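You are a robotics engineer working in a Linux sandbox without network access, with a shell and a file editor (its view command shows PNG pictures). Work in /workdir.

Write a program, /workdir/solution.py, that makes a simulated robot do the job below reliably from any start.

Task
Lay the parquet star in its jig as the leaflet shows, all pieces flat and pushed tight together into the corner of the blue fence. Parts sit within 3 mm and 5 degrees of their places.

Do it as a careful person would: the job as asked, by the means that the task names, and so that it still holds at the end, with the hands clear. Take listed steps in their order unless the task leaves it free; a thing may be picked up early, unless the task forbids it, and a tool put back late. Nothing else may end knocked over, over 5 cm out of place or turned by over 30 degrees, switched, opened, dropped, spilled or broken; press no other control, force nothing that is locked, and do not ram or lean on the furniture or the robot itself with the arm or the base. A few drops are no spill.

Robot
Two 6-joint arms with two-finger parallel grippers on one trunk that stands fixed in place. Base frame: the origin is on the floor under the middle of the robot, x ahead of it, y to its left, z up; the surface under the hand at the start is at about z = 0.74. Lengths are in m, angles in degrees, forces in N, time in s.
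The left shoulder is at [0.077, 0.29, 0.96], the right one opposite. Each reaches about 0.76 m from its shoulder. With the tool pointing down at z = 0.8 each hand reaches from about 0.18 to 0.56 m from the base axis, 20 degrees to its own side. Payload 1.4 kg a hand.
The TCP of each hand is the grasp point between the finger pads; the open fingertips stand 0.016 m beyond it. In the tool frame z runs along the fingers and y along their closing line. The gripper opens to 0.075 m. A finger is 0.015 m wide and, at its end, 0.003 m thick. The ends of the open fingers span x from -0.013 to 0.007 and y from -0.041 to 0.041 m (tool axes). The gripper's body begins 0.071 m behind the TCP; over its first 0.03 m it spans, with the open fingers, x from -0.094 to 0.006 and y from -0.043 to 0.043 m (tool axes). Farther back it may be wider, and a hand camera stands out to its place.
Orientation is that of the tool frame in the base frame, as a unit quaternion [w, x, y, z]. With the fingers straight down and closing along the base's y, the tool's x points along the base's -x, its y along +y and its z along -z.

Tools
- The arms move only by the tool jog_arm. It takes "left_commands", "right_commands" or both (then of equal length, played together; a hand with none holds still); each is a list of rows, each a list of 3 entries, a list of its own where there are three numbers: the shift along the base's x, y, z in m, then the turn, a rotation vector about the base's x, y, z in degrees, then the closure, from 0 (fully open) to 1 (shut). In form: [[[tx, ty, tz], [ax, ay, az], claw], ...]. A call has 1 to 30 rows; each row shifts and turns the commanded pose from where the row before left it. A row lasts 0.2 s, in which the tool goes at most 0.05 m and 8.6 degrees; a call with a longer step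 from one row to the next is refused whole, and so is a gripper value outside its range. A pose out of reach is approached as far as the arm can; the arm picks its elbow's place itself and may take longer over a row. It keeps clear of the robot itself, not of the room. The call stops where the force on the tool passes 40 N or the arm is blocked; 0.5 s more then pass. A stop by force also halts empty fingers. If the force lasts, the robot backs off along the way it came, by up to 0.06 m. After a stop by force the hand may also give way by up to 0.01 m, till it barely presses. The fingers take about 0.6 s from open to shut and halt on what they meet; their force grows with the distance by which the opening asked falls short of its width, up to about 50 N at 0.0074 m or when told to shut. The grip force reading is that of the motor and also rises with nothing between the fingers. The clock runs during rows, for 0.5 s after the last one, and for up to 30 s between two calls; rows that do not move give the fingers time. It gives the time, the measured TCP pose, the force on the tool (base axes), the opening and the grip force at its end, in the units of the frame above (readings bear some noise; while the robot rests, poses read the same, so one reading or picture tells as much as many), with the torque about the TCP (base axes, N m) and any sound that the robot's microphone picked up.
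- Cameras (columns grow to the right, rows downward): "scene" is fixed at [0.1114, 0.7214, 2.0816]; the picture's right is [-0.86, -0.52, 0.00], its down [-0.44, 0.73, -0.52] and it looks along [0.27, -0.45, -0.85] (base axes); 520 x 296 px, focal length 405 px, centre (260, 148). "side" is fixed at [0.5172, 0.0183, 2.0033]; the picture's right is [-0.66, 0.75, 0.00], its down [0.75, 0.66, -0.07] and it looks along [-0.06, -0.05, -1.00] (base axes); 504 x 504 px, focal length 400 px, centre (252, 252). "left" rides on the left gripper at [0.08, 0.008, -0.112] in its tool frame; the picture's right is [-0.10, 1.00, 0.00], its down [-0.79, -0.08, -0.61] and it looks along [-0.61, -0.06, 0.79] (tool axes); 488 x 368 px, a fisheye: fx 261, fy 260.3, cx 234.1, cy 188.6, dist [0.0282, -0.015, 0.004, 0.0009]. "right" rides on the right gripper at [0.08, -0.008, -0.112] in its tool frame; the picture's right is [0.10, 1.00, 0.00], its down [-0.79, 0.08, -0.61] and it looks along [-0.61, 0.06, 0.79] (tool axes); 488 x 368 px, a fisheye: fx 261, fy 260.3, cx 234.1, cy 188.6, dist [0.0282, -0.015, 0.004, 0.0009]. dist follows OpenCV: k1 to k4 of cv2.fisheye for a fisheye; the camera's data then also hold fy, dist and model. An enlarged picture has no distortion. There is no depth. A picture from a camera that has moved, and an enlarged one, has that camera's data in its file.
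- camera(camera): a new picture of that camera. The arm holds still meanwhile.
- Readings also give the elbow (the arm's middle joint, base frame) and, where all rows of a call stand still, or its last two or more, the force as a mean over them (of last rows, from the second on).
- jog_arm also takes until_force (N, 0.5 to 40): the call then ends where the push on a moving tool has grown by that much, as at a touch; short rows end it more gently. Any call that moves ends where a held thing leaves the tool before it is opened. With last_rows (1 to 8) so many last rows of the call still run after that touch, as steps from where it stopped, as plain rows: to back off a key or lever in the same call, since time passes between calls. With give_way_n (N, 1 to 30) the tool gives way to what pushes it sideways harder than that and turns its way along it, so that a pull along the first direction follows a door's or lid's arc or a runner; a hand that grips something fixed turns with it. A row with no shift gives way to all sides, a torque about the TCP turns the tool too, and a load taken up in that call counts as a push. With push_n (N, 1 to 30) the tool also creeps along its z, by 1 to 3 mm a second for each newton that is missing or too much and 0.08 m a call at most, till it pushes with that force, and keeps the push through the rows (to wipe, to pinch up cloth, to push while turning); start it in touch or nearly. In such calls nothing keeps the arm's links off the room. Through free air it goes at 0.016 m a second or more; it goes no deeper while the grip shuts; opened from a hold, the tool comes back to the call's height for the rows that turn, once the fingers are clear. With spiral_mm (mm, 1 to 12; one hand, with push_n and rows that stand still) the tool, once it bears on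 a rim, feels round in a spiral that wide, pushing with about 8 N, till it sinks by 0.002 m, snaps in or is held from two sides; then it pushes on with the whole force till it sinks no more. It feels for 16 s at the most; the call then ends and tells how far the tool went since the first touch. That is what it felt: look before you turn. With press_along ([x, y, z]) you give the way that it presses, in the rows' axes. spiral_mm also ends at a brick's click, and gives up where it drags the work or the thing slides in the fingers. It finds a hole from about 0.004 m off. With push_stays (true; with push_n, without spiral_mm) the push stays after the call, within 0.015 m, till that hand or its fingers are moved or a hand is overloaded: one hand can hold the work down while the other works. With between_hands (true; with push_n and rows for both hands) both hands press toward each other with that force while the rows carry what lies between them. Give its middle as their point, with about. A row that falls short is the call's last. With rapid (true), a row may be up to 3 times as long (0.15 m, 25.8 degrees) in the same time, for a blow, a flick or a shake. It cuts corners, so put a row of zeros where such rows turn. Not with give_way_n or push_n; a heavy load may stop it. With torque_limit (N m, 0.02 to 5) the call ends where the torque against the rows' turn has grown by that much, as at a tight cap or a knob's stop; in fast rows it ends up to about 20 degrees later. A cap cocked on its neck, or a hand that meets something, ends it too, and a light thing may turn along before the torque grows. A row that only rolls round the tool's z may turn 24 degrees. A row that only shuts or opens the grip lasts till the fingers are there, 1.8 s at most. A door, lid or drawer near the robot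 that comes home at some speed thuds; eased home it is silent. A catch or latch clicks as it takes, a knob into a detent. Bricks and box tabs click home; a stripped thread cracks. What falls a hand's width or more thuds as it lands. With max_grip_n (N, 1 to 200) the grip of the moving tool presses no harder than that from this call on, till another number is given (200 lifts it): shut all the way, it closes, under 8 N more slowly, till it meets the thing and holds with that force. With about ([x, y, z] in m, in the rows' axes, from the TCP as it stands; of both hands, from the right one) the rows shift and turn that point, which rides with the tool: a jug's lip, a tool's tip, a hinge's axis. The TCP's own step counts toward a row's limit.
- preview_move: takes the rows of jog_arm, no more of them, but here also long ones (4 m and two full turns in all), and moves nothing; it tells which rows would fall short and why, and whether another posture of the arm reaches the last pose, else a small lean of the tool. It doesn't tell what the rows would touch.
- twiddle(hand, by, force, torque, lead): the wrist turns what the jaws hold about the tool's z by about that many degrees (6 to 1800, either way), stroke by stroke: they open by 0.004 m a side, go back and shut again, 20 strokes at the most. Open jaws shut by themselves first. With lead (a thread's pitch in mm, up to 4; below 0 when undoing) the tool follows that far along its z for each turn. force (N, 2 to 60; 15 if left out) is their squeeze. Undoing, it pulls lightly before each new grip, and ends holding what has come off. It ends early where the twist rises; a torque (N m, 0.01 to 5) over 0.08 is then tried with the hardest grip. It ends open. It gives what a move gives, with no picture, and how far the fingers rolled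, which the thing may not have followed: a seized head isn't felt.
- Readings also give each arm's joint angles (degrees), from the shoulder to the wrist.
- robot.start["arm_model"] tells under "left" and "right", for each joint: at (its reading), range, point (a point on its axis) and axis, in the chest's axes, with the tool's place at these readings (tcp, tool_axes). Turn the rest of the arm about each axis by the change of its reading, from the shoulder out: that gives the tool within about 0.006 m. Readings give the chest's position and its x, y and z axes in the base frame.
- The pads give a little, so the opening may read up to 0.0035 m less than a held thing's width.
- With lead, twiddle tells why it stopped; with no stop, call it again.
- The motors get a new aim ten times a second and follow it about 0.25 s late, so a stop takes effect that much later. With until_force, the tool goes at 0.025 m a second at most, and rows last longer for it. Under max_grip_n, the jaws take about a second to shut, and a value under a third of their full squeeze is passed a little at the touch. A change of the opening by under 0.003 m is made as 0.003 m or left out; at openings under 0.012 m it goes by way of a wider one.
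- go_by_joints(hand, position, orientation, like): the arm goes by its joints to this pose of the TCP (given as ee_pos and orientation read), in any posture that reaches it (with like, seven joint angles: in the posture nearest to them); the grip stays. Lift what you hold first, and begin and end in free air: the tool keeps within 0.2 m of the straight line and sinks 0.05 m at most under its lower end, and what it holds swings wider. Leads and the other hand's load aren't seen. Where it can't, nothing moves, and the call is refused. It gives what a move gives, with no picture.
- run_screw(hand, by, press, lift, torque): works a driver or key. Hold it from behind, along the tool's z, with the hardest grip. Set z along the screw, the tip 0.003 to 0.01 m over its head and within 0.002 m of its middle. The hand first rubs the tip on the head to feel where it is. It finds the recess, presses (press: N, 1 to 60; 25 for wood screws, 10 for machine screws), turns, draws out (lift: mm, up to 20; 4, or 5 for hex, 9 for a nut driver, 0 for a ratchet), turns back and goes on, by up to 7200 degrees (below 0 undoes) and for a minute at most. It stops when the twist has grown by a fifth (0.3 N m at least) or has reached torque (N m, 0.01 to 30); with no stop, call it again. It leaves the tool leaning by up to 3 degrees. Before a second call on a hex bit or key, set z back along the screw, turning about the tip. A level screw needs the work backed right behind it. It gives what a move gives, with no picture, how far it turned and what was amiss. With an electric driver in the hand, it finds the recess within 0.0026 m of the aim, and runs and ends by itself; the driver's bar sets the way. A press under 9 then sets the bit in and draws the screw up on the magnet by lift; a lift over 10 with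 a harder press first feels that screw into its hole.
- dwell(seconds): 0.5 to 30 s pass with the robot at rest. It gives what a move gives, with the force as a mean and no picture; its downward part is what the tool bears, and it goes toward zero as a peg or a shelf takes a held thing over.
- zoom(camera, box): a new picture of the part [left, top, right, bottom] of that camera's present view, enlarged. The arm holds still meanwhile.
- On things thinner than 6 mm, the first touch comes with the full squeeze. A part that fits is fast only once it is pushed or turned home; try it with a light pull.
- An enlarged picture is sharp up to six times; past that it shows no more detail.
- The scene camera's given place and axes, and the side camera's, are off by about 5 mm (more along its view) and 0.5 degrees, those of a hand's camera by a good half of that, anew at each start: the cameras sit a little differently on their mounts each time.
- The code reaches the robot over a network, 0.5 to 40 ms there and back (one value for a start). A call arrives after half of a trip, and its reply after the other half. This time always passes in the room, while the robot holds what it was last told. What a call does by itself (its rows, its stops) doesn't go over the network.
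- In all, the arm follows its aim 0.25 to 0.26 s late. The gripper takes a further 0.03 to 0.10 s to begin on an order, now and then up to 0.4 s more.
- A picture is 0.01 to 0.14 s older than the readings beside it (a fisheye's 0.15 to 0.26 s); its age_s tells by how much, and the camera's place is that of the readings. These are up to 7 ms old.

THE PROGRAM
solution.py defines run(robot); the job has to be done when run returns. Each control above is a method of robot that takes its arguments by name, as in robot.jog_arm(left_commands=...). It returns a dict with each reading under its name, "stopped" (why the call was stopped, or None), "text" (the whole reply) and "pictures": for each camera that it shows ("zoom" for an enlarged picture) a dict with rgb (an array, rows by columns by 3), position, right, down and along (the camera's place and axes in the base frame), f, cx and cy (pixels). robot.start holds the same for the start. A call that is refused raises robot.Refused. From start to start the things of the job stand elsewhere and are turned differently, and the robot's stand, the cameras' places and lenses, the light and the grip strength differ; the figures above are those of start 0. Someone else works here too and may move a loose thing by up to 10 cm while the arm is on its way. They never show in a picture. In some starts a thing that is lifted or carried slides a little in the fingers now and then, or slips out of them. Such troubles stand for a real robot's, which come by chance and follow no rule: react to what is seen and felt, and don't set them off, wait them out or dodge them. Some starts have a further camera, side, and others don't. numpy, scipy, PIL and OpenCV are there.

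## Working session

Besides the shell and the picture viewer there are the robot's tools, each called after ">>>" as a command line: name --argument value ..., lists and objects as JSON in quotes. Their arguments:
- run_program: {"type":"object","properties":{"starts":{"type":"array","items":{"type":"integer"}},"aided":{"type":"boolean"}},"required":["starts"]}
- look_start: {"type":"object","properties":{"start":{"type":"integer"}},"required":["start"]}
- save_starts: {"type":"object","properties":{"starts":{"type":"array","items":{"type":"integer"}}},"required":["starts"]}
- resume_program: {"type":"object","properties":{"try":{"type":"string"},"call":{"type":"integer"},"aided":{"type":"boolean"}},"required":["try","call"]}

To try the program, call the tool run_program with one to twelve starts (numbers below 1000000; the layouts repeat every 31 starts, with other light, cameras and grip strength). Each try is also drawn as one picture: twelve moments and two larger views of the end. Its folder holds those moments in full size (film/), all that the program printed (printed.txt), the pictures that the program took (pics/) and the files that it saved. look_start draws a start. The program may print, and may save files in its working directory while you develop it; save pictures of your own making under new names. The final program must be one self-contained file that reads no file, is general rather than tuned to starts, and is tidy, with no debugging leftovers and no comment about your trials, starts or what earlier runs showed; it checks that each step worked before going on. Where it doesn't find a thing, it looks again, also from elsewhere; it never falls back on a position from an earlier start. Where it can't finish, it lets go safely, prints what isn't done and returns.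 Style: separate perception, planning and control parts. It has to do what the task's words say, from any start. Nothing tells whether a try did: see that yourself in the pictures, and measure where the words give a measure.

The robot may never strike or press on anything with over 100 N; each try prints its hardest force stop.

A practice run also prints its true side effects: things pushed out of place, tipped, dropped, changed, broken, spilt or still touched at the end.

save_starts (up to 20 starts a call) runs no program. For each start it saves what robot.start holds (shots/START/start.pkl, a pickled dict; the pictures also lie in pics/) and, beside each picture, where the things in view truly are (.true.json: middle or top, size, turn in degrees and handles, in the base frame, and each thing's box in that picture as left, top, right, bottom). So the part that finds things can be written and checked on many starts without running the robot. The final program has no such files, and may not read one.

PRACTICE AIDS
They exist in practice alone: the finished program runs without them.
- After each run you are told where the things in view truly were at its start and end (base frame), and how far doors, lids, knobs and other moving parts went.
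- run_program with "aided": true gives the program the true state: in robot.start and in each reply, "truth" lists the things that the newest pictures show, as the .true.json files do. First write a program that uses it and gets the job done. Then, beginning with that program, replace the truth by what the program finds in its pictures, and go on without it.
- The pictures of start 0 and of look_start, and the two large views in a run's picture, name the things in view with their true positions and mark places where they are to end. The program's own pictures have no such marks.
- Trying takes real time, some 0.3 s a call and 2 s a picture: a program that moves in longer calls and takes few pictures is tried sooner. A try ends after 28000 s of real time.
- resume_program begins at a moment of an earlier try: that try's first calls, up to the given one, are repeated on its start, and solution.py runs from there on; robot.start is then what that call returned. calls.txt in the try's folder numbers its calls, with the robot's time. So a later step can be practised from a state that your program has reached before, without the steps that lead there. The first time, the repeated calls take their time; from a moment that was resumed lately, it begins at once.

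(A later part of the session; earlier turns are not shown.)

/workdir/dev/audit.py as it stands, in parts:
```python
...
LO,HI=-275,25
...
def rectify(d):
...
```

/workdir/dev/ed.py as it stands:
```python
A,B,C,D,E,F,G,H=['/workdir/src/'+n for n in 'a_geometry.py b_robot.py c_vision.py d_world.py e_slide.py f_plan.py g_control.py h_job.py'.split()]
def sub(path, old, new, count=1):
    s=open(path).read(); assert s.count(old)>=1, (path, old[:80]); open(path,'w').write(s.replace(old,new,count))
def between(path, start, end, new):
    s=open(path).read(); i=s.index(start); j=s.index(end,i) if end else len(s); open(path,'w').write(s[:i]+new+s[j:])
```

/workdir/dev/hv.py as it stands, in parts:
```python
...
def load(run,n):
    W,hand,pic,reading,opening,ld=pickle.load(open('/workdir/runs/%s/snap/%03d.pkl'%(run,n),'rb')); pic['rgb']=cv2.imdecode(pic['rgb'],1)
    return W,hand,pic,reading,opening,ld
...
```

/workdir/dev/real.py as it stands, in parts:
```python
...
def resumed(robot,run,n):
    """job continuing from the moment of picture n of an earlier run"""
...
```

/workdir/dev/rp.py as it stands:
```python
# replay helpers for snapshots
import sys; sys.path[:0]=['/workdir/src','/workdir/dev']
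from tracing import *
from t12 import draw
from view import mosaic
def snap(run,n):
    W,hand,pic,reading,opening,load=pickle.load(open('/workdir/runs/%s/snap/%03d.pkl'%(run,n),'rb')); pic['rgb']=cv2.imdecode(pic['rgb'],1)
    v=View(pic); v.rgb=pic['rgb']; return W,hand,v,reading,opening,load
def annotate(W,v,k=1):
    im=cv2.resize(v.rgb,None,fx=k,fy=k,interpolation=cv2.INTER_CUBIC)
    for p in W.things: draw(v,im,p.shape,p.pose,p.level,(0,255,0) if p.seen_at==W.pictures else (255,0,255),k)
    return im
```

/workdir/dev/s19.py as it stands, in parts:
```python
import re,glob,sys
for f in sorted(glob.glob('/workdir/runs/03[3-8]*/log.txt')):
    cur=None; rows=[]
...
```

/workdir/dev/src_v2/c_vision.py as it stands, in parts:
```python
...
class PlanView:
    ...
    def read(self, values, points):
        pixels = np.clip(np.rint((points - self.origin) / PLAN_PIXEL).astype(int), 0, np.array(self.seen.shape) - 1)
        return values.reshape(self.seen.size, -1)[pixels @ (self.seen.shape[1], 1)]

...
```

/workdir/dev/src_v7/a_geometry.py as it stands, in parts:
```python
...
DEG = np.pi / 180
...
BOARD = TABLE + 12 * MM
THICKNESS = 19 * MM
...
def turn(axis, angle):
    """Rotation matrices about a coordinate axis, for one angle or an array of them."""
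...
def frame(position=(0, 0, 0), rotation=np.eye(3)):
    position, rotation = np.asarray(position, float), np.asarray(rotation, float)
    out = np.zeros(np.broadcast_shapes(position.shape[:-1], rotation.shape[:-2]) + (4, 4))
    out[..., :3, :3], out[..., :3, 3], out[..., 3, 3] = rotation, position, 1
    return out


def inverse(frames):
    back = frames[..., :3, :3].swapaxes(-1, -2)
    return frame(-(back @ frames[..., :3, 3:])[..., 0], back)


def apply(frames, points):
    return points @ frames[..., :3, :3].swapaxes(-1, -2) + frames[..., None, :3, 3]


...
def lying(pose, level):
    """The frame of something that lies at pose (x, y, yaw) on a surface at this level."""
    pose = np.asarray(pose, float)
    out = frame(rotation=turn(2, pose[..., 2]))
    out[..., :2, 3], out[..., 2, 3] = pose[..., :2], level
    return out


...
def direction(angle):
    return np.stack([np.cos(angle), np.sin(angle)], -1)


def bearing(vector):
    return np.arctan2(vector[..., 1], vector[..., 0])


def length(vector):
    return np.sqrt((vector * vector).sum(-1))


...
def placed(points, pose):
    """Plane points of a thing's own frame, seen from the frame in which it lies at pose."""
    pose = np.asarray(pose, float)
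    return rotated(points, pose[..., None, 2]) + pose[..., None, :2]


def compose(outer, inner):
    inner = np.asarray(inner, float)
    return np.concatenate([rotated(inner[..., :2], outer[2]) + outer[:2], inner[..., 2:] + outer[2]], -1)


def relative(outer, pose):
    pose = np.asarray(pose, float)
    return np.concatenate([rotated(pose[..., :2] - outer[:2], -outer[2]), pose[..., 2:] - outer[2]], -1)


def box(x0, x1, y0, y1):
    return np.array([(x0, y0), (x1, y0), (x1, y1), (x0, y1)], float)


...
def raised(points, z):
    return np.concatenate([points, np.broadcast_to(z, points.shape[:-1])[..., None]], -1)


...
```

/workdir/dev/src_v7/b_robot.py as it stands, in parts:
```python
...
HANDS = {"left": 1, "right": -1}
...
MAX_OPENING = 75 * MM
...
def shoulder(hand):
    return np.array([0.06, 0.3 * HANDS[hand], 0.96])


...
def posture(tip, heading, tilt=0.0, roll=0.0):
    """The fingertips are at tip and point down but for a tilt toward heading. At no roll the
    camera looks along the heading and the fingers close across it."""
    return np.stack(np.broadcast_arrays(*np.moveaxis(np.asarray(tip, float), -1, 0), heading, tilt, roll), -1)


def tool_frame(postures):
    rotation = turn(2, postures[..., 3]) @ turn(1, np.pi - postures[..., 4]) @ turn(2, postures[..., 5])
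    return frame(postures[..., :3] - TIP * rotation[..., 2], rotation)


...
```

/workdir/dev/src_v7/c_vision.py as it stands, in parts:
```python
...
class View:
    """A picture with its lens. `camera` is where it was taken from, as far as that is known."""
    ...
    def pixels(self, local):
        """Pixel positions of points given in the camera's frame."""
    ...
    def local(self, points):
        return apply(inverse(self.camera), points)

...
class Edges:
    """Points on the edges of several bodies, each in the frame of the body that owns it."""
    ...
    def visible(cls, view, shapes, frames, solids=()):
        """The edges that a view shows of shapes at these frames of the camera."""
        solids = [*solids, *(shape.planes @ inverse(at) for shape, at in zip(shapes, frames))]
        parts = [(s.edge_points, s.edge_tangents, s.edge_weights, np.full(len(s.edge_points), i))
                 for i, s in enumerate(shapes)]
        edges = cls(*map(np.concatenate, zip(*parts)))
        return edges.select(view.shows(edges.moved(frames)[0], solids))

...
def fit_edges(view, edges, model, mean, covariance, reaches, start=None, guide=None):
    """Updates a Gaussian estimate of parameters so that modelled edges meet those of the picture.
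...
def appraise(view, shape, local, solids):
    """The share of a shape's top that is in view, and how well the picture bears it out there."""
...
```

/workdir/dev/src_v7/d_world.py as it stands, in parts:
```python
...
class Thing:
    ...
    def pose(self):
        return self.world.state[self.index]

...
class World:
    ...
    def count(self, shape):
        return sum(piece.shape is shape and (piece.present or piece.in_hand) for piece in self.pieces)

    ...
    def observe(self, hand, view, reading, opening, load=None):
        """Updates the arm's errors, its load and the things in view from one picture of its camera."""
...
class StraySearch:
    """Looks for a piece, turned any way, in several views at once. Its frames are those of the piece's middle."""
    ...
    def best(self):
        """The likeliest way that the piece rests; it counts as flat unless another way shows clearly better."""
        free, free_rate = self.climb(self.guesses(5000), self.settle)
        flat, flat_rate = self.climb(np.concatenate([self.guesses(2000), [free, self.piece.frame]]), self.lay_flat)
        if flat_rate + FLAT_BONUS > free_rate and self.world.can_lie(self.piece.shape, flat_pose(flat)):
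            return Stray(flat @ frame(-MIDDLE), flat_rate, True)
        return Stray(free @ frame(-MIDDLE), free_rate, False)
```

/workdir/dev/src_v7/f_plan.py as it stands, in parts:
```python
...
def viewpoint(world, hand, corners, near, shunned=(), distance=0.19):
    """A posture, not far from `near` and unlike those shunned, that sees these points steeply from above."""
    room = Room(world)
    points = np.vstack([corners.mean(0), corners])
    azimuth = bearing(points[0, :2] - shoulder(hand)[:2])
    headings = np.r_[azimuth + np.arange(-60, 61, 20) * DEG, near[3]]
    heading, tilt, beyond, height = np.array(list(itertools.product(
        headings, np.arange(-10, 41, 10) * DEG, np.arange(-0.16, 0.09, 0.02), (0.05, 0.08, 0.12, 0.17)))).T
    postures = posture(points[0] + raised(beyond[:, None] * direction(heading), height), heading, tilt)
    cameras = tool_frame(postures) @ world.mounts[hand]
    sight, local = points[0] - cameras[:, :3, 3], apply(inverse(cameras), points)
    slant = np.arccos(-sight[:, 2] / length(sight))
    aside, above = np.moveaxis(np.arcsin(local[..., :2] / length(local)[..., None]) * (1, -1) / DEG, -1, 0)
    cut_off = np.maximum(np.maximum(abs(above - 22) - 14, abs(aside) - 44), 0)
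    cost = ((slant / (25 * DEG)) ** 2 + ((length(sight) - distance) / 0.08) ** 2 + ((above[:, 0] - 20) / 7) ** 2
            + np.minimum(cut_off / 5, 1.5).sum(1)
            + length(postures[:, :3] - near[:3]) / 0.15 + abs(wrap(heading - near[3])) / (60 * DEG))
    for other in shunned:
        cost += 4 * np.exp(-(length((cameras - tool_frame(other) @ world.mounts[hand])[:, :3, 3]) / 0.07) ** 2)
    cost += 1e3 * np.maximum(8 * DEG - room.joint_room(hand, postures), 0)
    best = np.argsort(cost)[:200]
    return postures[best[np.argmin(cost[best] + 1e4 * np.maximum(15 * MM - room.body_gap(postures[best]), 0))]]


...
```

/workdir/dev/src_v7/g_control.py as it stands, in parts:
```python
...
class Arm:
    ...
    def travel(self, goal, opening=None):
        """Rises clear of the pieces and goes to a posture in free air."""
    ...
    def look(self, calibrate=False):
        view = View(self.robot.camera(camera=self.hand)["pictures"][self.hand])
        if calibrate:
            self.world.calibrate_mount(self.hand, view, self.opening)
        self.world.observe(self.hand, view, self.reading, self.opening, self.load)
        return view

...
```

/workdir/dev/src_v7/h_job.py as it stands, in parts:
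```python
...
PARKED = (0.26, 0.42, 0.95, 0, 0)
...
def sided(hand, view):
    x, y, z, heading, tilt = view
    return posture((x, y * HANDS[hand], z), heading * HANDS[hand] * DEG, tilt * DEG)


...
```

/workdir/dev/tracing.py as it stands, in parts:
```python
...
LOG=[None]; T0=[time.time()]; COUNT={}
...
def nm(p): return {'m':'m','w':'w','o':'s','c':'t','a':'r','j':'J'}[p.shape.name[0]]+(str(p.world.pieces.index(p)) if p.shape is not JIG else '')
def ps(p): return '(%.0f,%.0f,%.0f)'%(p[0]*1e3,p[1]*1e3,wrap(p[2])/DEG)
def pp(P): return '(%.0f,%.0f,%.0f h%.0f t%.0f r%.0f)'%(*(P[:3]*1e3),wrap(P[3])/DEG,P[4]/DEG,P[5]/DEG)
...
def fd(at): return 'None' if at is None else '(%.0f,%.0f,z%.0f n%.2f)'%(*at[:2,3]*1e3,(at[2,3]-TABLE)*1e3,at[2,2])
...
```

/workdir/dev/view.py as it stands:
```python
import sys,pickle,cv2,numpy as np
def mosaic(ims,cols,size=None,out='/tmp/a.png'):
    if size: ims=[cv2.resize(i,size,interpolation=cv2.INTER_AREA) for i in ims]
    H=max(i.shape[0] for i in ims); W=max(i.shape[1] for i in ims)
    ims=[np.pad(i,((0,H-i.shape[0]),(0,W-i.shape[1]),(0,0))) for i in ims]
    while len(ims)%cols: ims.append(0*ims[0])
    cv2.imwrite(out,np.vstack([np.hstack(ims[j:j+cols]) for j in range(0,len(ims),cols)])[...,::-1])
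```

```bash
cd /workdir/dev; cat > u1.py <<'E'
from rp import *
from audit import *
import tracing
views=[]
for n in range(148,159):
    W,hand,v,reading,opening,ld=snap('055_start172',n); W.observe(hand,v,reading,opening,ld); p=W.pieces[13]
    if p.seen_at<W.pictures: continue
    S_=StraySearch(W,[v],p,p.pose[:2],30*MM); b=S_.best()
    print(n,hand,'score %.2f'%p.score,ps(relative(W.jig.pose,p.pose)),fd(b.frame@frame(MIDDLE)),'%.2f'%b.rate,b.flat,(apply(b.frame,p.shape.corners)[:4,2]-BOARD)*1e3)
E
python u1.py; tail -4 ../runs/055_start172/calls.txt; tail -4 ../runs/055_start175/calls.txt
```

```text
148 right score 0.64 (-244,-120,-91) (353,55,z21 n1.00) 1.58 True [0. 0. 0. 0.]
149 left score 0.49 (-244,-120,-91) (353,55,z21 n1.00) 1.63 True [0. 0. 0. 0.]
150 left score 0.65 (-235,-117,-91) (363,60,z21 n1.00) 1.60 True [0. 0. 0. 0.]
151 left score 0.71 (-228,-115,-89) (369,58,z21 n1.00) 1.55 True [0. 0. 0. 0.]
152 right score 0.66 (-228,-116,-89) (370,57,z21 n1.00) 1.46 True [0. 0. 0. 0.]
155 left score 0.72 (-231,-115,-88) (368,58,z21 n1.00) 1.57 True [0. 0. 0. 0.]
156 right score 0.65 (-231,-121,-88) (367,60,z21 n1.00) 1.52 True [0. 0. 0. 0.]
157 left score 0.73 (-228,-115,-89) (369,58,z21 n1.00) 1.55 True [0. 0. 0. 0.]
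158 left score 0.72 (-228,-119,-90) (367,57,z26 n1.00) 1.45 False [10.46  0.48 -0.04  7.67]
696 1994.9 s camera
697 2001.9 s jog_arm
698 2002.8 s jog_arm
699 2002.8 s zoom
719 2016.5 s camera
720 2023.6 s jog_arm
721 2026.7 s jog_arm
722 2026.7 s zoom
```

```bash
cd /workdir; sed -n 556,709p src/f_plan.py
```

```text
# Planning: getting a piece to lie flat again
# ======================================================================================

RAKE_STROKES = np.arange(5, 240, 5) * MM
RISE = np.array([0, 0, CRUISE - TABLE])
ROLL_OVER, ROLL_RETREAT = 52 * DEG, 30 * MM


@dataclass
class Rake:
    """Lower the shut fingertips beside a stray piece and move them level."""
    hand: str
    posture: np.ndarray
    stroke: np.ndarray
    cost: float


@dataclass
class Rescue:
    """Grip a stray piece as it is and let it go at a posture where it has room.

    A standing strip is rolled most of the way down first, and the fingers then slip out from under it.
    """
    hand: str
    posture: np.ndarray
    opening: float
    goal: np.ndarray
    rolls: bool
    cost: float


def reach_of(polygon, way):
    """How far a polygon reaches from its origin along a way."""
    across = normals(polygon)
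    return ((across * polygon).sum(1) / np.maximum(across @ way, 1e-9)).min() * way


def rake_ways(world, piece, stray):
    """The ways to topple a standing piece or to sweep one off what it rests on, each with its
    cost, the stroke that it takes, and the height of the piece's edge where it is to be pushed."""
    shape, at = piece.shape, stray.frame
    rim = apply(at, raised(along(closed(inset(shape.outline, -4 * MM)), 6 * MM)[0], THICKNESS / 2))
    normal = direction(bearing(at[:2, 2]))
    for way in (normal, -normal) if stray.standing else direction(np.arange(0, 360, 15) * DEG):
        if stray.standing:
            strokes, landing = np.array([35 * MM]), rim[None, :, :2] + (rim[:, 2:] - rim[:, 2].min() + 6 * MM) * way
            edge = apply(at, raised(reach_of(shape.outline, at[2, :2])[None], THICKNESS / 2))[0, 2]
        else:
            strokes, landing = RAKE_STROKES, rim[:, :2] + RAKE_STROKES[:, None, None] * way
            edge = apply(at, raised(reach_of(shape.outline, -way @ at[:2, :2])[None], THICKNESS))[0, 2]
        heights = world.ground(landing, piece)
        uneven = (heights > np.minimum(heights.min(1, keepdims=True), BOARD)).mean(1)
        costs = strokes / 0.04 + 4 * (uneven > 0) + 8 * uneven
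        costs += np.maximum(outside(landing.mean(1), world.work_area) + 10 * MM, 0) / (5 * MM)
        costs += 10 * (outside(landing, world.leaflet.outline(world.jig)).min(1) < 0)
        yield way, costs.min(), strokes[costs.argmin()], edge


def rakes(room, piece, stray, hand):
    """Pushes, high above everything else, after which a stray piece should lie flat.

    They do little for one that seems flat already, and a standing strip is too low to be pushed over.
    """
    depths = np.array([8, 11] if stray.standing else [1, 4, 7, 10, 13]) * MM
    doubt = 3 * stray.flat + (piece.shape is STRIP) * (1.5 + 8 * stray.standing)
    points, middle = apply(stray.frame, piece.shape.edge_points), stray.middle[:2]
    azimuth = bearing(middle - shoulder(hand)[:2])
    for way, cost, stroke, edge in rake_ways(room.world, piece, stray):
        headings = np.r_[azimuth + np.arange(-60, 61, 20) * DEG, bearing(way), bearing(-way)]
        heading, tilt, depth = np.array(list(itertools.product(headings, np.array([0, 18, 36, 50]) * DEG, depths))).T
        foremost = 6 * MM * np.sin(tilt) * np.sign(direction(heading) @ way)
        starts = posture(raised(np.tile(middle, (len(depth), 1)), edge - depth - foremost), heading, tilt)
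        lead = ((finger_prints(starts, 0 * depth, points[:, 2].max())[0] - middle) @ way).max((1, 2))
        rear = ((middle - points[abs(cross(way, points[:, :2] - middle)) < 14 * MM, :2]) @ way).max()
        starts = shifted(starts, -np.outer(lead + rear + 6 * MM, way))
        path = shifted(starts[:, None], np.outer(np.linspace(0, stroke + 10 * MM, 3 + int(stroke / (15 * MM))), way))
        usable = np.flatnonzero((room.working_room(hand, path, TABLE) > 0).all(1))
        if len(usable):
            path, shut = path[usable], np.zeros(path[usable].shape[:2])
            free = (room.finger_gap(shifted(path, (0, 0, -2 * MM)), shut) > MM) & (room.body_gap(path, shut) > 3 * MM)
            hold = lead / (16 * MM) + (depth - 8 * MM) / (4 * MM) if stray.standing else (13 * MM - depth) / (5 * MM)
            costs = cost + doubt + room.misgiving(starts) + tilt / 2 + hold
            for index in usable[free.all(1)]:
                yield Rake(hand, starts[index], (stroke + 10 * MM) * way, costs[index])


def pinches(shape):
    """Where a piece can be held, by two sides or by its top and bottom: (point, way across, cost)."""
    for x, y, heading, cost in GRIPS[shape]:
        yield np.array([x, y, THICKNESS / 2]), raised(direction(heading + np.pi / 2), 0), cost
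    for point, side in itertools.product([np.zeros(2), *(0.7 * shape.core[length(shape.core) < 35 * MM])], (1, -1)):
        yield raised(point, THICKNESS / 2), np.array([0, 0, side]), length(point) / (30 * MM)


def stray_grips(shape, at, depths):
    """Rows of posture, opening and cost that grip a piece at a frame with the fingers closing level."""
    points = apply(at, shape.edge_points)
    for (point, across, cost), depth in itertools.product(pinches(shape), depths):
        across, tip = at[:3, :3] @ across, apply(at, point[None])[0] - (0, 0, depth)
        heading = bearing(across) - np.pi / 2
        span = cross(direction(heading), (points - tip)[abs((points - tip)[:, :2] @ direction(heading)) < 22 * MM])
        tip[:2] += (span.min() + span.max()) / 2 * direction(heading + np.pi / 2)
        for (tilt, effort), margin in itertools.product(zip(TILTS, TILT_COSTS), (4 * MM, 9 * MM)):
            opening = np.ptp(span) + 2 * margin
            if abs(across[2]) < 0.62 and opening < MAX_OPENING and tip[2] > TABLE + FINGER_HEIGHT:
                yield (*shifted(posture(tip, heading, tilt), (9 * MM * tilt - 3 * MM) * direction(heading)), opening,
                       cost + effort + 4 * across[2] ** 2 + (13 * MM - depth - margin) / (8 * MM))


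def release_postures(shape, stray, start, roll, places, level):
    """The postures that set a stray piece, gripped at start and rolled about its length, down at these places."""
    rolled = stray.frame @ frame(MIDDLE, turn(0, roll)) @ frame(-MIDDLE)
    end = upright_posture(rolled @ inverse(stray.frame) @ tool_frame(start))
    held = relative(np.r_[stray.middle[:2], flat_pose(rolled)[2]], end[[0, 1, 3]])
    height = end[2] - apply(rolled, shape.corners)[:, 2].min() + level + MM
    return posture(raised(placed(held[None, :2], places)[:, 0], height), places[:, 2] + held[2], *end[4:])


def retreated(postures):
    return shifted(postures, -ROLL_RETREAT * direction(postures[..., 3]))


def rescues(room, piece, stray, hand, rng):
    """Grips that take a stray piece to a free place, where it falls flat or can be toppled."""
    rolls = piece.shape is STRIP and bool(stray.standing)
    grips = np.array(list(stray_grips(piece.shape, stray.frame, [-MM] if rolls else [MM, 5 * MM]))).reshape(-1, 8)
    grips = grips[room.working_room(hand, grips[:, :6], TABLE) > 0]
    if not len(grips):
        return
    gaps = room.finger_gap(grips[:, :6], grips[:, 6])
    costs = 3 * stray.standing + grips[:, 7] + np.exp(-np.maximum(gaps, 0) / (2 * MM)) + room.misgiving(grips[:, :6])
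    usable = np.flatnonzero((gaps > MM) & (room.body_gap(grips[:, :6], grips[:, 6]) > 3 * MM))
    cheapest, turns = sorted(usable, key=costs.take)[:8], (ROLL_OVER, -ROLL_OVER) if rolls else [0]
    for (level, places), index, roll in itertools.product(resting_places(room, piece.shape, rng), cheapest, turns):
        start, opening = grips[index, :6], grips[index, 6]
        goals = release_postures(piece.shape, stray, start, roll, places, level)
        ends = np.stack([goals, retreated(goals)] if rolls else [goals])
        fits = np.flatnonzero((room.working_room(hand, ends, TABLE) > 0).all(0))
        if len(fits):
            places, ends = places[fits], ends[:, fits]
            openings = np.full(ends.shape[:2], BORDER if rolls else opening)
            extra = (np.exp(1 - room.piece_gap(piece.shape, places, level) / (15 * MM)) + 0.3 * (level == BOARD)
                     + length(places[:, :2] - stray.middle[:2]) / 0.6 + length(places[:, :2] - (0.35, 0)) / 0.6)
            extra[np.minimum(room.finger_gap(ends, openings), room.body_gap(ends, openings)).min(0) < 3 * MM] = np.inf
            if np.isfinite(extra.min()):
                yield Rescue(hand, start, opening, ends[0, extra.argmin()], rolls, costs[index] + extra.min() - 0.8)


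def plan_remedy(world, piece, stray, rng, hands=tuple(HANDS)):
    """The cheapest rake or rescue for a piece that does not lie flat."""
    room = Room(world, but=piece)
    plans = [plan for hand in hands
             for plan in (*rakes(room, piece, stray, hand), *rescues(room, piece, stray, hand, rng))]
    return min(plans, key=lambda plan: plan.cost, default=None)
```

```bash
cd /workdir/dev; cat > u2.py <<'E'
from rp import *
import glob
def propped(shape,end,h):
    # the strip's frame when the tip at this end lies so high and the other end on the ground
    o=shape.outline; tip,far,farin=(o[1],o[0],o[3]) if end>0 else (o[0],o[1],o[2])
    a,b,c=np.linalg.solve(np.c_[[tip,far,farin],np.ones(3)],[h,0,0])
    return frame((0,0,c),turn(1,-a)@turn(0,b))
def fit(W,view,p,tilt,starts):
    solids=W.solids(view,but=p); best=(0,None)
    def model(s): return (inverse(view.camera)@lying(s,p.level)@tilt)[...,None,:,:]
    for pose in starts:
        e=Edges.visible(view,[p.shape],model(pose),solids)
        if len(e.points)<12: continue
        s=fit_edges(view,e,model,pose,np.diag([5*MM,5*MM,3*DEG])**2,(5,4,3))[0]
        sc=appraise(view,p.shape,model(s)[0],solids)[1]
        if sc>best[0]: best=(sc,s)
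    return best
def test(W,v,p):
    starts=[compose(p.pose,(d,0,0)) for d in (-6*MM,0,6*MM)]
    out=[fit(W,v,p,np.eye(4),starts)]
    for end in (1,-1): out.append(fit(W,v,p,propped(STRIP,end,.01),starts))
    return out
if __name__=='__main__':
  for run in sys.argv[1:]:
    ns=sorted(int(f[-7:-4]) for f in glob.glob('/workdir/runs/%s/snap/*.pkl'%run))
    for n in ns[-22:]:
        W,hand,v,reading,opening,ld=snap(run,n)
        if ld: continue
        W.observe(hand,v,reading,opening,ld)
        for p in W.pieces:
            if p.shape is STRIP and p.present and p.level==BOARD and p.seen_at==W.pictures and W.appraise(v,p)[0]>.85:
                o=test(W,v,p); r=relative(W.jig.pose,p.pose)
                print(run,n,nm(p),ps(r),'%.2f'%p.score,' '.join('%.2f'%s for s,_ in o),'d %.2f'%(max(o[1][0],o[2][0])-o[0][0]),'fence %.1f'%(placed(p.shape.outline,r).max()*1e3),flush=True)
E
(python u2.py 055_start172 055_start173 055_start174 055_start175 055_start176 055_start177 > /tmp/u2a.txt &  python u2.py 055_start178 055_start179 055_start180 055_start181 055_start182 055_start184 > /tmp/u2b.txt; wait); cat /tmp/u2a.txt /tmp/u2b.txt > /tmp/u2.txt; wc -l /tmp/u2.txt; sort -k10 -n -r /tmp/u2.txt | head -24; grep "172 .* r13" /tmp/u2.txt
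```

```text
297 /tmp/u2.txt
055_start172 148 r13 (-244,-120,-91) 0.64 0.64 0.76 0.90 d 0.26 fence 1.8
055_start172 150 r13 (-235,-117,-91) 0.65 0.65 0.83 0.90 d 0.25 fence 4.4
055_start172 149 r13 (-244,-120,-91) 0.49 0.56 0.73 0.80 d 0.24 fence 1.6
055_start172 155 r13 (-231,-115,-88) 0.72 0.69 0.77 0.90 d 0.21 fence 5.6
055_start172 158 r13 (-228,-119,-90) 0.72 0.72 0.72 0.89 d 0.17 fence 2.1
055_start172 152 r13 (-228,-116,-89) 0.66 0.71 0.82 0.89 d 0.17 fence 5.1
055_start172 151 r13 (-228,-115,-89) 0.71 0.72 0.85 0.87 d 0.15 fence 5.9
055_start177 164 r9 (-124,-230,0) 0.62 0.61 0.75 0.41 d 0.13 fence -2.0
055_start172 157 r13 (-228,-115,-89) 0.73 0.72 0.84 0.85 d 0.13 fence 5.8
055_start177 181 r9 (-123,-229,-0) 0.69 0.67 0.76 0.77 d 0.10 fence -1.3
055_start174 175 r4 (-123,-229,-0) 0.69 0.68 0.78 0.75 d 0.10 fence -1.2
055_start176 155 r10 (-123,-230,0) 0.68 0.71 0.77 0.80 d 0.09 fence -1.7
055_start174 169 r13 (-122,-14,180) 0.88 0.88 0.81 0.97 d 0.09 fence -0.0
055_start172 156 r13 (-231,-121,-88) 0.65 0.66 0.57 0.75 d 0.09 fence 0.3
055_start173 145 r12 (-122,-229,-0) 0.70 0.71 0.71 0.78 d 0.07 fence -0.5
055_start174 176 r4 (-122,-229,0) 0.71 0.71 0.77 0.75 d 0.06 fence -1.1
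055_start184 163 r11 (-121,-14,-180) 0.76 0.75 0.79 0.80 d 0.05 fence 0.2
055_start176 137 r3 (-14,-122,90) 0.89 0.90 0.93 0.79 d 0.04 fence 0.0
055_start175 148 r5 (-123,-230,0) 0.78 0.82 0.85 0.85 d 0.03 fence -1.4
055_start173 126 r16 (-122,-14,-180) 0.74 0.74 0.68 0.78 d 0.03 fence 0.3
055_start181 156 r13 (-122,-229,-0) 0.79 0.81 0.82 0.80 d 0.01 fence -1.0
055_start181 156 r12 (-123,-14,-180) 0.94 0.95 0.92 0.96 d 0.01 fence 0.1
055_start180 144 r3 (-123,-14,-180) 0.94 0.94 0.90 0.95 d 0.01 fence 0.0
055_start179 152 r3 (-120,-230,-0) 0.74 0.76 0.73 0.77 d 0.01 fence 1.3
055_start172 148 r13 (-244,-120,-91) 0.64 0.64 0.76 0.90 d 0.26 fence 1.8
055_start172 149 r13 (-244,-120,-91) 0.49 0.56 0.73 0.80 d 0.24 fence 1.6
055_start172 150 r13 (-235,-117,-91) 0.65 0.65 0.83 0.90 d 0.25 fence 4.4
055_start172 151 r13 (-228,-115,-89) 0.71 0.72 0.85 0.87 d 0.15 fence 5.9
055_start172 152 r13 (-228,-116,-89) 0.66 0.71 0.82 0.89 d 0.17 fence 5.1
055_start172 155 r13 (-231,-115,-88) 0.72 0.69 0.77 0.90 d 0.21 fence 5.6
055_start172 156 r13 (-231,-121,-88) 0.65 0.66 0.57 0.75 d 0.09 fence 0.3
055_start172 157 r13 (-228,-115,-89) 0.73 0.72 0.84 0.85 d 0.13 fence 5.8
055_start172 158 r13 (-228,-119,-90) 0.72 0.72 0.72 0.89 d 0.17 fence 2.1
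```

```bash
cd /workdir; cat src/b_robot.py | sed -n 1,157p | grep -n "def \|^[A-Z_]* *=" ; cat > solution.py <<'E'
import sys; sys.path[:0]=['/workdir/dev','/workdir/src']
import real
from real import *
def run(robot):
    os.makedirs('snap',exist_ok=True); LOG[0]=open('log.txt','w')
    st=os.getcwd().split('_')[-1]; run='055_'+st; n={'start172':158,'start175':150}[st]
    job=resumed(robot,run,n)(robot); W=job.world
    top=raised(placed(box(-.25,.012,-.25,.012),W.jig.pose),BOARD+THICKNESS)
    k=0
    for hand in HANDS:
        arm=job.use(hand); c=top.mean(0); az=bearing(c[:2]-shoulder(hand)[:2])
        for back,h,tilt in ((0.0,.22,20),(.06,.2,30)):
            arm.travel(posture(np.r_[c[:2]-back*direction(az),c[2]+h],az,tilt*DEG),MAX_OPENING)
            v=arm.look(); px=v.pixels(v.local(top)); b=[int(x) for x in np.r_[np.maximum(px.min(0),0),np.minimum(px.max(0),v.size)]]
            r=robot.zoom(camera=hand,box=b); pic=r['pictures']['zoom']
            print(hand,b,{k:v for k,v in pic.items() if k!='rgb'},pic['rgb'].shape,(inverse(v.reported)@View(pic).reported).round(3).tolist())
            k+=1; pickle.dump((W,hand,dict(pic,rgb=cv2.imencode('.png',pic['rgb'])[1]),arm.reading,arm.opening,None),open('snap/%03d.pkl'%(100+k),'wb'))
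E
```

```text
7:HANDS = {"left": 1, "right": -1}
9:ELBOW_STRAIGHT = 13.76 * DEG
10:WRIST_TO_TCP = np.array([0.044, 0, 0.1663])
11:JOINT_LOW = np.array([-120, -80, 30, -83, 8, -112]) * DEG
12:JOINT_HIGH = np.array([120, 110, 168, 83, 172, 112]) * DEG
15:HAND_BALLS = np.array([(-41, 0, -72, 151), (125, 0, -118, 67)]) * MM
16:TRUNK_CORNER = np.array([0.1, 0.387, 0.81])
17:TIGHTEST_FOLD = 152 * DEG
19:MAX_OPENING = 75 * MM
20:TIP = 16 * MM
22:FINGER = np.array([(16, -6.5, 6, 2.3), (-11, -27, 6, 7.1), (-50, -58, 6, 24), (-70, -94, 6, 28)]) * MM
24:FINGER_OUTLINE = [np.array(line) * MM for line in ([(5.5, 2.5, 14), (5.5, 7.1, -11), (5.5, 16, -32)],
28:GRIPPER_BOXES = np.array([(-94, 8, -52, 52, -88, -53), (-76, -12, -32, 32, -170, -88),
32:def shoulder(hand):
36:def forward(hand, joints):
48:def backward(hand, tools):
66:def joint_room(joints):
71:def arm_room(hand, joints):
78:def straightness(hand, tool):
83:def within_limits(joints):
89:def posture(tip, heading, tilt=0.0, roll=0.0):
95:def tool_frame(postures):
100:def upright_posture(tool):
109:def fingertips(tools):
113:def read_tool(reading, hand):
119:def finger_corners(opening):
127:def finger_prints(postures, openings, level):
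139:def box_points(x0, x1, y0, y1, z0, z1):
144:BODY_POINTS = np.vstack([box_points(*part) for part in GRIPPER_BOXES])
145:HULL_POINTS = np.vstack([list(itertools.product(*part.reshape(3, 2))) for part in GRIPPER_BOXES]
149:def gripper_planes(opening, margin=2 * MM):
```

>>> resume_program --try "055_start172" --call 699

```text
start 172: the program ran to its end; ended at 2059 s after 18 calls; force stops 0; side effects: none; picture: runs/056_start172/film.png
truly, at the start (base frame, m): maple diamond middle [0.278, 0.115, 0.749], turned -72.0 degrees; walnut diamond middle [0.483, -0.143, 0.749], turned 63.0 degrees; maple diamond middle [0.309, 0.313, 0.749], turned -173.0 degrees; walnut diamond middle [0.381, -0.183, 0.749], turned -92.0 degrees; maple diamond middle [0.298, -0.185, 0.749], turned 114.0 degrees; walnut diamond middle [0.314, 0.534, 0.749], turned 57.0 degrees; maple diamond middle [0.35, -0.289, 0.749], turned 171.0 degrees; walnut diamond middle [0.389, 0.389, 0.749], turned -16.0 degrees; oak square middle [0.429, 0.245, 0.749], turned -91.0 degrees; cherry triangle middle [0.429, 0.463, 0.749], turned -179.0 degrees; ash border strip middle [0.565, 0.355, 0.749], turned -90.0 degrees; oak square middle [0.285, -0.052, 0.749], turned -127.0 degrees; cherry triangle middle [0.603, -0.461, 0.749], turned 29.0 degrees; ash border strip middle [0.565, -0.255, 0.749], turned -90.0 degrees; oak square middle [0.503, 0.346, 0.749], turned -104.0 degrees; cherry triangle middle [0.49, 0.545, 0.749], turned -91.0 degrees
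truly, at the end (base frame, m): maple diamond middle [0.425, 0.032, 0.761], turned -158.0 degrees; walnut diamond middle [0.425, 0.071, 0.761], turned -22.0 degrees; maple diamond middle [0.452, 0.098, 0.761], turned 113.0 degrees; walnut diamond middle [0.452, 0.005, 0.761], turned -113.0 degrees; maple diamond middle [0.518, 0.071, 0.761], turned -158.0 degrees; walnut diamond middle [0.491, 0.098, 0.761], turned -112.0 degrees; maple diamond middle [0.491, 0.005, 0.761], turned -68.0 degrees; walnut diamond middle [0.518, 0.032, 0.761], turned -23.0 degrees; oak square middle [0.405, -0.014, 0.761], turned 179.0 degrees; cherry triangle middle [0.471, 0.125, 0.761], turned -180.0 degrees; ash border strip middle [0.578, 0.051, 0.761], turned 90.0 degrees; oak square middle [0.405, 0.117, 0.761], turned -180.0 degrees; cherry triangle middle [0.396, 0.051, 0.761], turned -91.0 degrees; ash border strip middle [0.471, 0.158, 0.761], turned 180.0 degrees; oak square middle [0.537, 0.117, 0.761], turned -90.0 degrees; cherry triangle middle [0.545, 0.051, 0.761], turned 90.0 degrees
left [78, 0, 361, 122] {'position': array([0.38, 0.12, 1.09]), 'right': array([0.6 , 0.8 , 0.02]), 'down': array([ 0.43, -0.34,  0.83]), 'along': array([ 0.67, -0.49, -0.55]), 'f': 327.2, 'cx': 276.0, 'cy': 453.8, 'age_s': 0.204} (488, 488, 3) [[1.0, 0.0, 0.0, 0.0], [-0.0, 1.0, 0.0, 0.0], [-0.0, -0.0, 1.0, 0.0], [0.0, 0.0, 0.0, 1.0]]
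left [80, 0, 360, 127] {'position': array([0.32, 0.16, 1.04]), 'right': array([0.59, 0.8 , 0.03]), 'down': array([ 0.32, -0.27,  0.91]), 'along': array([ 0.74, -0.53, -0.41]), 'f': 331.9, 'cx': 275.1, 'cy': 452.7, 'age_s': 0.218} (488, 488, 3) [[1.0, -0.0, 0.0, 0.0], [-0.0, 1.0, 0.0, 0.0], [0.0, 0.0, 1.0, 0.0], [0.0, 0.0, 0.0, 1.0]]
right [94, 0, 373, 151] {'position': array([ 0.36, -0.06,  1.06]), 'right': array([-0.7 ,  0.71,  0.02]), 'down': array([0.39, 0.37, 0.84]), 'along': array([ 0.6 ,  0.6 , -0.54]), 'f': 335.1, 'cx': 245.2, 'cy': 433.7, 'age_s': 0.21} (488, 488, 3) [[1.0, -0.0, 0.0, -0.0], [0.0, 1.0, -0.0, -0.0], [-0.0, 0.0, 1.0, 0.0], [0.0, 0.0, 0.0, 1.0]]
right [92, 0, 375, 126] {'position': array([ 0.33, -0.08,  1.04]), 'right': array([-0.69,  0.72,  0.  ]), 'down': array([0.28, 0.27, 0.92]), 'along': array([ 0.67,  0.64, -0.38]), 'f': 329.0, 'cx': 245.1, 'cy': 447.3, 'age_s': 0.219} (488, 488, 3) [[1.0, -0.0, -0.0, 0.0], [0.0, 1.0, 0.0, 0.0], [0.0, -0.0, 1.0, 0.0], [0.0, 0.0, 0.0, 1.0]]
```

```bash
cd /workdir/dev; python - <<'E'
from ed import *
sub(F,"np.arange(-0.16, 0.09, 0.02), (0.05, 0.08, 0.12, 0.17))","np.arange(-0.16, 0.09, 0.02), (0.05, 0.08, 0.12, 0.17, 0.22))")
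E
cat > u3.py <<'E'
from rp import *
import glob
for run in sorted(glob.glob('/workdir/runs/055*')):
    W=pickle.load(open(run+'/world.pkl','rb')); top=raised(placed(box(-.245,0,-.245,0),W.jig.pose),BOARD+THICKNESS)
    for hand in HANDS:
        P=viewpoint(W,hand,top,sided(hand,PARKED),distance=.33); cam=tool_frame(P)@W.mounts[hand]; l=apply(inverse(cam),top)
        a=np.arcsin(l[:,:2]/length(l)[:,None])*(1,-1)/DEG
        print(run[-3:],hand,pp(P),'eye',((cam[:3,3]-top.mean(0))*1e3).round(),a[:,0].round(),a[:,1].round())
E
python u3.py
```

```text
172 left (356,52,991 h0 t20 r0) eye [-239.    7.  312.] [-21. -12.  16.  19.] [32.  7. 10. 37.]
172 right (396,52,941 h0 t20 r0) eye [-198.   -8.  261.] [-23. -18.  15.  26.] [40.  8.  6. 35.]
173 left (340,-1,991 h0 t20 r0) eye [-239.    8.  312.] [-21. -12.  16.  19.] [32.  7.  9. 37.]
173 right (340,6,991 h-3 t20 r0) eye [-239.    5.  312.] [-20. -15.  13.  20.] [36.  9.  8. 34.]
174 left (405,76,991 h0 t20 r0) eye [-240.    7.  311.] [-21. -13.  15.  20.] [33.  7.  9. 36.]
174 right (405,78,941 h-1 t30 r0) eye [-253.   -3.  240.] [-22. -17.  13.  26.] [39. 12.  9. 32.]
175 left (337,105,991 h0 t20 r0) eye [-238.    7.  313.] [-21. -12.  17.  19.] [32.  7. 10. 37.]
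175 right (337,105,941 h0 t30 r0) eye [-253.   -8.  239.] [-23. -17.  14.  25.] [37. 11.  9. 33.]
176 left (346,34,991 h8 t20 r0) eye [-237.  -28.  312.] [-19. -15.  14.  21.] [35.  8.  8. 34.]
176 right (344,51,941 h0 t30 r0) eye [-253.   -8.  239.] [-23. -17.  14.  25.] [37. 11.  9. 33.]
177 left (307,-92,941 h0 t30 r0) eye [-254.    8.  240.] [-26. -13.  17.  22.] [32.  9. 11. 38.]
177 right (307,-92,991 h0 t20 r0) eye [-238.   -8.  312.] [-19. -16.  13.  21.] [36.  9.  7. 33.]
178 left (348,32,991 h0 t20 r0) eye [-238.    7.  313.] [-21. -13.  16.  20.] [34.  8.  9. 36.]
178 right (388,33,941 h-1 t20 r0) eye [-199.   -5.  261.] [-22. -19.  14.  26.] [41.  8.  5. 33.]
179 left (436,34,941 h0 t20 r0) eye [-199.    9.  262.] [-25. -15.  18.  23.] [35.  6.  8. 39.]
179 right (396,42,941 h-4 t30 r0) eye [-252.    9.  240.] [-23. -16.  14.  25.] [37. 11.  9. 33.]
180 left (387,-39,941 h0 t20 r0) eye [-198.    7.  263.] [-26. -14.  19.  22.] [34.  5.  8. 41.]
180 right (347,-38,991 h0 t20 r0) eye [-239.   -8.  312.] [-19. -16.  13.  21.] [36.  9.  7. 33.]
181 left (403,19,991 h0 t20 r0) eye [-238.    8.  313.] [-22. -12.  17.  18.] [32.  7. 10. 38.]
181 right (404,31,941 h-5 t30 r0) eye [-253.   16.  239.] [-25. -14.  16.  23.] [35. 10. 10. 36.]
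182 left (394,-96,941 h0 t30 r0) eye [-254.    9.  240.] [-26. -13.  17.  22.] [32.  9. 11. 38.]
182 right (394,-96,991 h0 t20 r0) eye [-238.   -7.  312.] [-19. -16.  13.  21.] [36.  9.  7. 33.]
184 left (358,40,991 h0 t20 r0) eye [-239.    7.  312.] [-21. -13.  16.  19.] [33.  7.  9. 36.]
184 right (358,42,941 h-1 t30 r0) eye [-253.   -4.  240.] [-23. -17.  14.  26.] [38. 11.  9. 33.]
```

```bash
cd /workdir/dev; cp src_v7/f_plan.py ../src/f_plan.py; cat > u4.py <<'E'
# inner edges of C and D from the rectified end zoom against the program's last estimate
from audit import *
import re
def edge(im,c0,c1):
    # the inner edge of the strip in rows: first strong fall in brightness or change of hue, going inward from the strip
    r0=int((HI+224)*S); band=im[r0-int(14*S):r0,c0:c1].astype(float)[::-1]
    ok=band.min((0,2))>0
    if ok.sum()<15: return np.nan
    p=np.log(np.median(band[:,ok],1)+12); ref=np.median(p[:6],0); d=np.linalg.norm(p-ref,axis=1)
    first=np.argmax(d>.3); top=d[first:first+4].max(); k=np.argmax(d>top/2); x=k-1+(top/2-d[k-1])/(d[k]-d[k-1])
    return HI-(r0-x-.5)/S+(28+FIELD*1e3)*(1-PLAY/BORDER)+.2
def measure(d):
    im,cc=rectify(d); out=[]
    for a in (im,im.transpose(1,0,2)):
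        out.append([edge(a,int((HI+u)*S),int((HI+u+40)*S)) for u in (35,169)])
    return np.array(out)
if __name__=='__main__':
  E=[]
  for d in sys.argv[1:]:
    try:
        L=open(d+'/log.txt').read(); assert ' DONE' in L
        c,dd=[np.array(eval(re.findall(' %s(\\([^)]*\\))'%k,L)[-1])) for k in 'CD']; m=measure(d)
    except Exception as e: continue
    est=np.array([dd[0]-np.array([67,-67])*dd[2]*DEG,c[1]+np.array([67,-67])*c[2]*DEG]); E.append(est-m)
    print(d[-12:],'D,C true',m.ravel(),'est',est.ravel()) if abs(est-m).max()>1.2 or m.min()<-1.9 else None
  E=np.array(E); print(len(E),np.nanmean(E,0),np.nanstd(E,0))
E
python -c "
import numpy as np,sys,runpy; np.set_printoptions(precision=1,suppress=True); import glob
sys.argv=['x']+sorted(glob.glob('../runs/0[345]*_start*')); runpy.run_path('u4.py',run_name='__main__')"
```

```text
034_start103 D,C true [-8.1 -8.7 -9.4 -9.4] est [-1.2 -1.2 -0.9 -0.7]
034_start104 D,C true [-1.4 -2.1 -0.7 -0.5] est [-0.9 -0.9 -1.  -0.8]
041_start141 D,C true [-3.  -2.2 -1.5 -0.9] est [-1.8 -1.4 -1.3 -1.5]
51 [[ 0.3  0.3]
 [ 0.5 -0.3]] [[1.5 1.6]
 [1.6 1.8]]
```

```bash
cd /workdir/dev; sed -i 's/abs(est-m).max()>1.2 or m.min()<-1.9/np.nanmax(abs(est-m))>1.0 or np.nanmin(m)<-1.9/; s/print(len(E),np.nanmean(E,0),np.nanstd(E,0))/print(len(E),np.nanpercentile(E,[5,25,50,75,95],axis=0).reshape(5,4))/' u4.py; python -c "
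import numpy as np,sys,runpy; np.set_printoptions(precision=1,suppress=True); import glob
sys.argv=['x']+sorted(glob.glob('../runs/0[345]*_start*')); runpy.run_path('u4.py',run_name='__main__')"; tail -12 ../runs/041_start141/log.txt | cut -c1-200
```

```text
034_start103 D,C true [-8.1 -8.7 -9.4 -9.4] est [-1.2 -1.2 -0.9 -0.7]
034_start104 D,C true [-1.4 -2.1 -0.7 -0.5] est [-0.9 -0.9 -1.  -0.8]
034_start111 D,C true [-1.2  nan  nan  0. ] est [-1.7 -0.9 -1.2 -1.2]
037_start109 D,C true [-1.  -0.1 -1.1 -0.3] est [-1.8 -0.6 -1.  -1.4]
041_start131 D,C true [-0.6 -1.3  nan  1.2] est [-1.  -0.8 -0.8 -1.2]
041_start141 D,C true [-3.  -2.2 -1.5 -0.9] est [-1.8 -1.4 -1.3 -1.5]
041_start152 D,C true [ nan  nan -2.  -1.9] est [-1.5 -1.3 -1.4 -1.6]
055_start172 D,C true [ nan -0.1  nan  1.5] est [-0.9 -0.7 -0.9 -1.1]
055_start176 D,C true [nan nan  0. nan] est [-1.1 -1.5 -1.  -1. ]
055_start178 D,C true [ nan  nan -1.3 -0.5] est [-1.6 -1.4 -1.4 -1.6]
51 [[-0.7 -0.7 -0.7 -1.8]
 [-0.4 -0.6 -0.  -0.9]
 [-0.   0.1  0.3 -0.6]
 [ 0.3  0.5  0.5 -0.1]
 [ 1.1  1.2  0.9  0.6]]
1590 PUSH right r14 (367,53,-89) (340,-76,759 h-44 t-11 r0) open 16 by [ 1. 18.] gain 1.6 expect (368,54,-89)
1593     lower True [-2.13 -1.1  -0.02] F [-2.5 -1.   1.3]
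1594     stroke lag [-4.38 -8.06 -0.59] F [-2.7 -6.2  2.8]
1597       pic 172 r tip [-0.77  0.78  0.04] seen 14 0.92  
1597    pushed (368,53,-89) miss [ 0.04 -1.24] -0.2 | C(-0.4,-1.3,0.2) D(-1.6,-1.4,0.3)
1599 PUSH right r14 (368,53,-89) (340,-78,758 h-41 t10 r0) open 16 by [ 7. 15.] gain 0.8 expect (368,54,-89)
1601     lower True [-1.74  0.57  0.86] F [-1.1 -0.5  2.5]
1602     stroke lag [-4.93 -6.5  -0.06] F [-2.5 -4.3  1.6]
1604       pic 173 r tip [ 0.58 -0.58  0.29] seen 14 0.93  
1604    pushed (368,53,-89) miss [-0.07 -1.13] -0.1 | C(-0.4,-1.4,0.1) D(-1.6,-1.4,0.2)
1604 DONE {'search': 1, 'carry': 23, 'push': 50, 'fetch': 2} cpu 212
1604 A(0.1,-0.4,-0.0) B(-0.4,0.1,0.0) S1(0.1,0.1,0.1) T1(0.2,0.1,0.1) T2(0.5,0.1,0.3) D1(0.4,0.1,0.1) D2(0.2,-0.1,0.1) D4(0.3,0.3,0.1) D3(0.3,0.1,0.1) S2(0.2,0.2,0.0) S3(0.4,0.1,0.1) D6(0.5,0.2,0.2) Du4.py:25: RuntimeWarning: All-NaN slice encountered
  print(d[-12:],'D,C true',m.ravel(),'est',est.ravel()) if np.nanmax(abs(est-m))>1.0 or np.nanmin(m)<-1.9 else None
```

```bash
cd /workdir/dev; sed -i 's/ok=band.min((0,2))>0/ok=band.max(2).min(0)>0; ok|=band[-1].max(1)*band[0].max(1)>0/' u4.py; cat > u5.py <<'E'
import numpy as np,glob,pickle; np.set_printoptions(precision=1,suppress=True)
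from u4 import *
T={}
for d in sorted(glob.glob('../runs/0[345]*_start*')):
    try: L=open(d+'/log.txt').read(); assert ' DONE' in L; m=measure(d)
    except Exception: continue
    if d[-3:] in ('103','172'): continue
    c,dd=[np.array(eval(re.findall(' %s(\\([^)]*\\))'%k,L)[-1])) for k in 'CD']
    est=np.array([dd[0]-np.array([67,-67])*dd[2]*DEG,c[1]+np.array([67,-67])*c[2]*DEG])
    after=L.split('REVIEW')[-1].count('PUSH'); T[d[8:]]=m.ravel(); print(d[8:],m.ravel(),est.ravel(),after,end=' | ')
pickle.dump(T,open('/tmp/T.pkl','wb'))
E
python u5.py
```

```text
034_start102 [-1.2 -1.4 -1.  -0.7] [-1.4 -1.4 -1.1 -1.5] 3 | 034_start104 [-1.4 -2.  -0.7 -0.5] [-0.9 -0.9 -1.  -0.8] 1 | 034_start105 [-1.6 -1.  -1.1 -0.8] [-1.4 -1.4 -1.1 -0.9] 3 | 034_start106 [-1.3 -1.4 -1.5 -1.2] [-0.8 -0.6 -1.5 -1.3] 2 | 034_start107 [-0.2 -0.7 -1.3 -0.6] [-1.  -1.4 -0.9 -0.7] 1 | 034_start109 [-1.7 -0.7 -1.6 -1.2] [-1.7 -0.7 -1.  -1.4] 7 | 034_start110 [-0.7 -0.4 -1.2 -1. ] [-1.3 -1.3 -1.1 -1.5] 3 | 034_start111 [-1.3 -1.  -0.8  0. ] [-1.7 -0.9 -1.2 -1.2] 2 | 034_start114 [-1.  -1.  -0.4 -0.8] [-1.  -1.2 -1.4 -1.6] 2 | 036_start102 [-1.1 -0.9 -1.3 -1.1] [-1.5 -1.3 -0.9 -1.3] 1 | 037_start106 [-1.8 -3.  -1.6 -1.7] [-1.4 -1.6 -0.8 -0.8] 1 | 037_start109 [-1.1 -0.1 -1.  -0.3] [-1.8 -0.6 -1.  -1.4] 1 | /workdir/dev/u4.py:10: RuntimeWarning: divide by zero encountered in scalar divide
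  first=np.argmax(d>.3); top=d[first:first+4].max(); k=np.argmax(d>top/2); x=k-1+(top/2-d[k-1])/(d[k]-d[k-1])
Traceback (most recent call last):
  File "/workdir/dev/u5.py", line 8, in <module>
    c,dd=[np.array(eval(re.findall(' %s(\\([^)]*\\))'%k,L)[-1])) for k in 'CD']
                        ~~~~~~~~~~~~~~~~~~~~~~~~~~~~~~~~~~^^^^
IndexError: list index out of range
```

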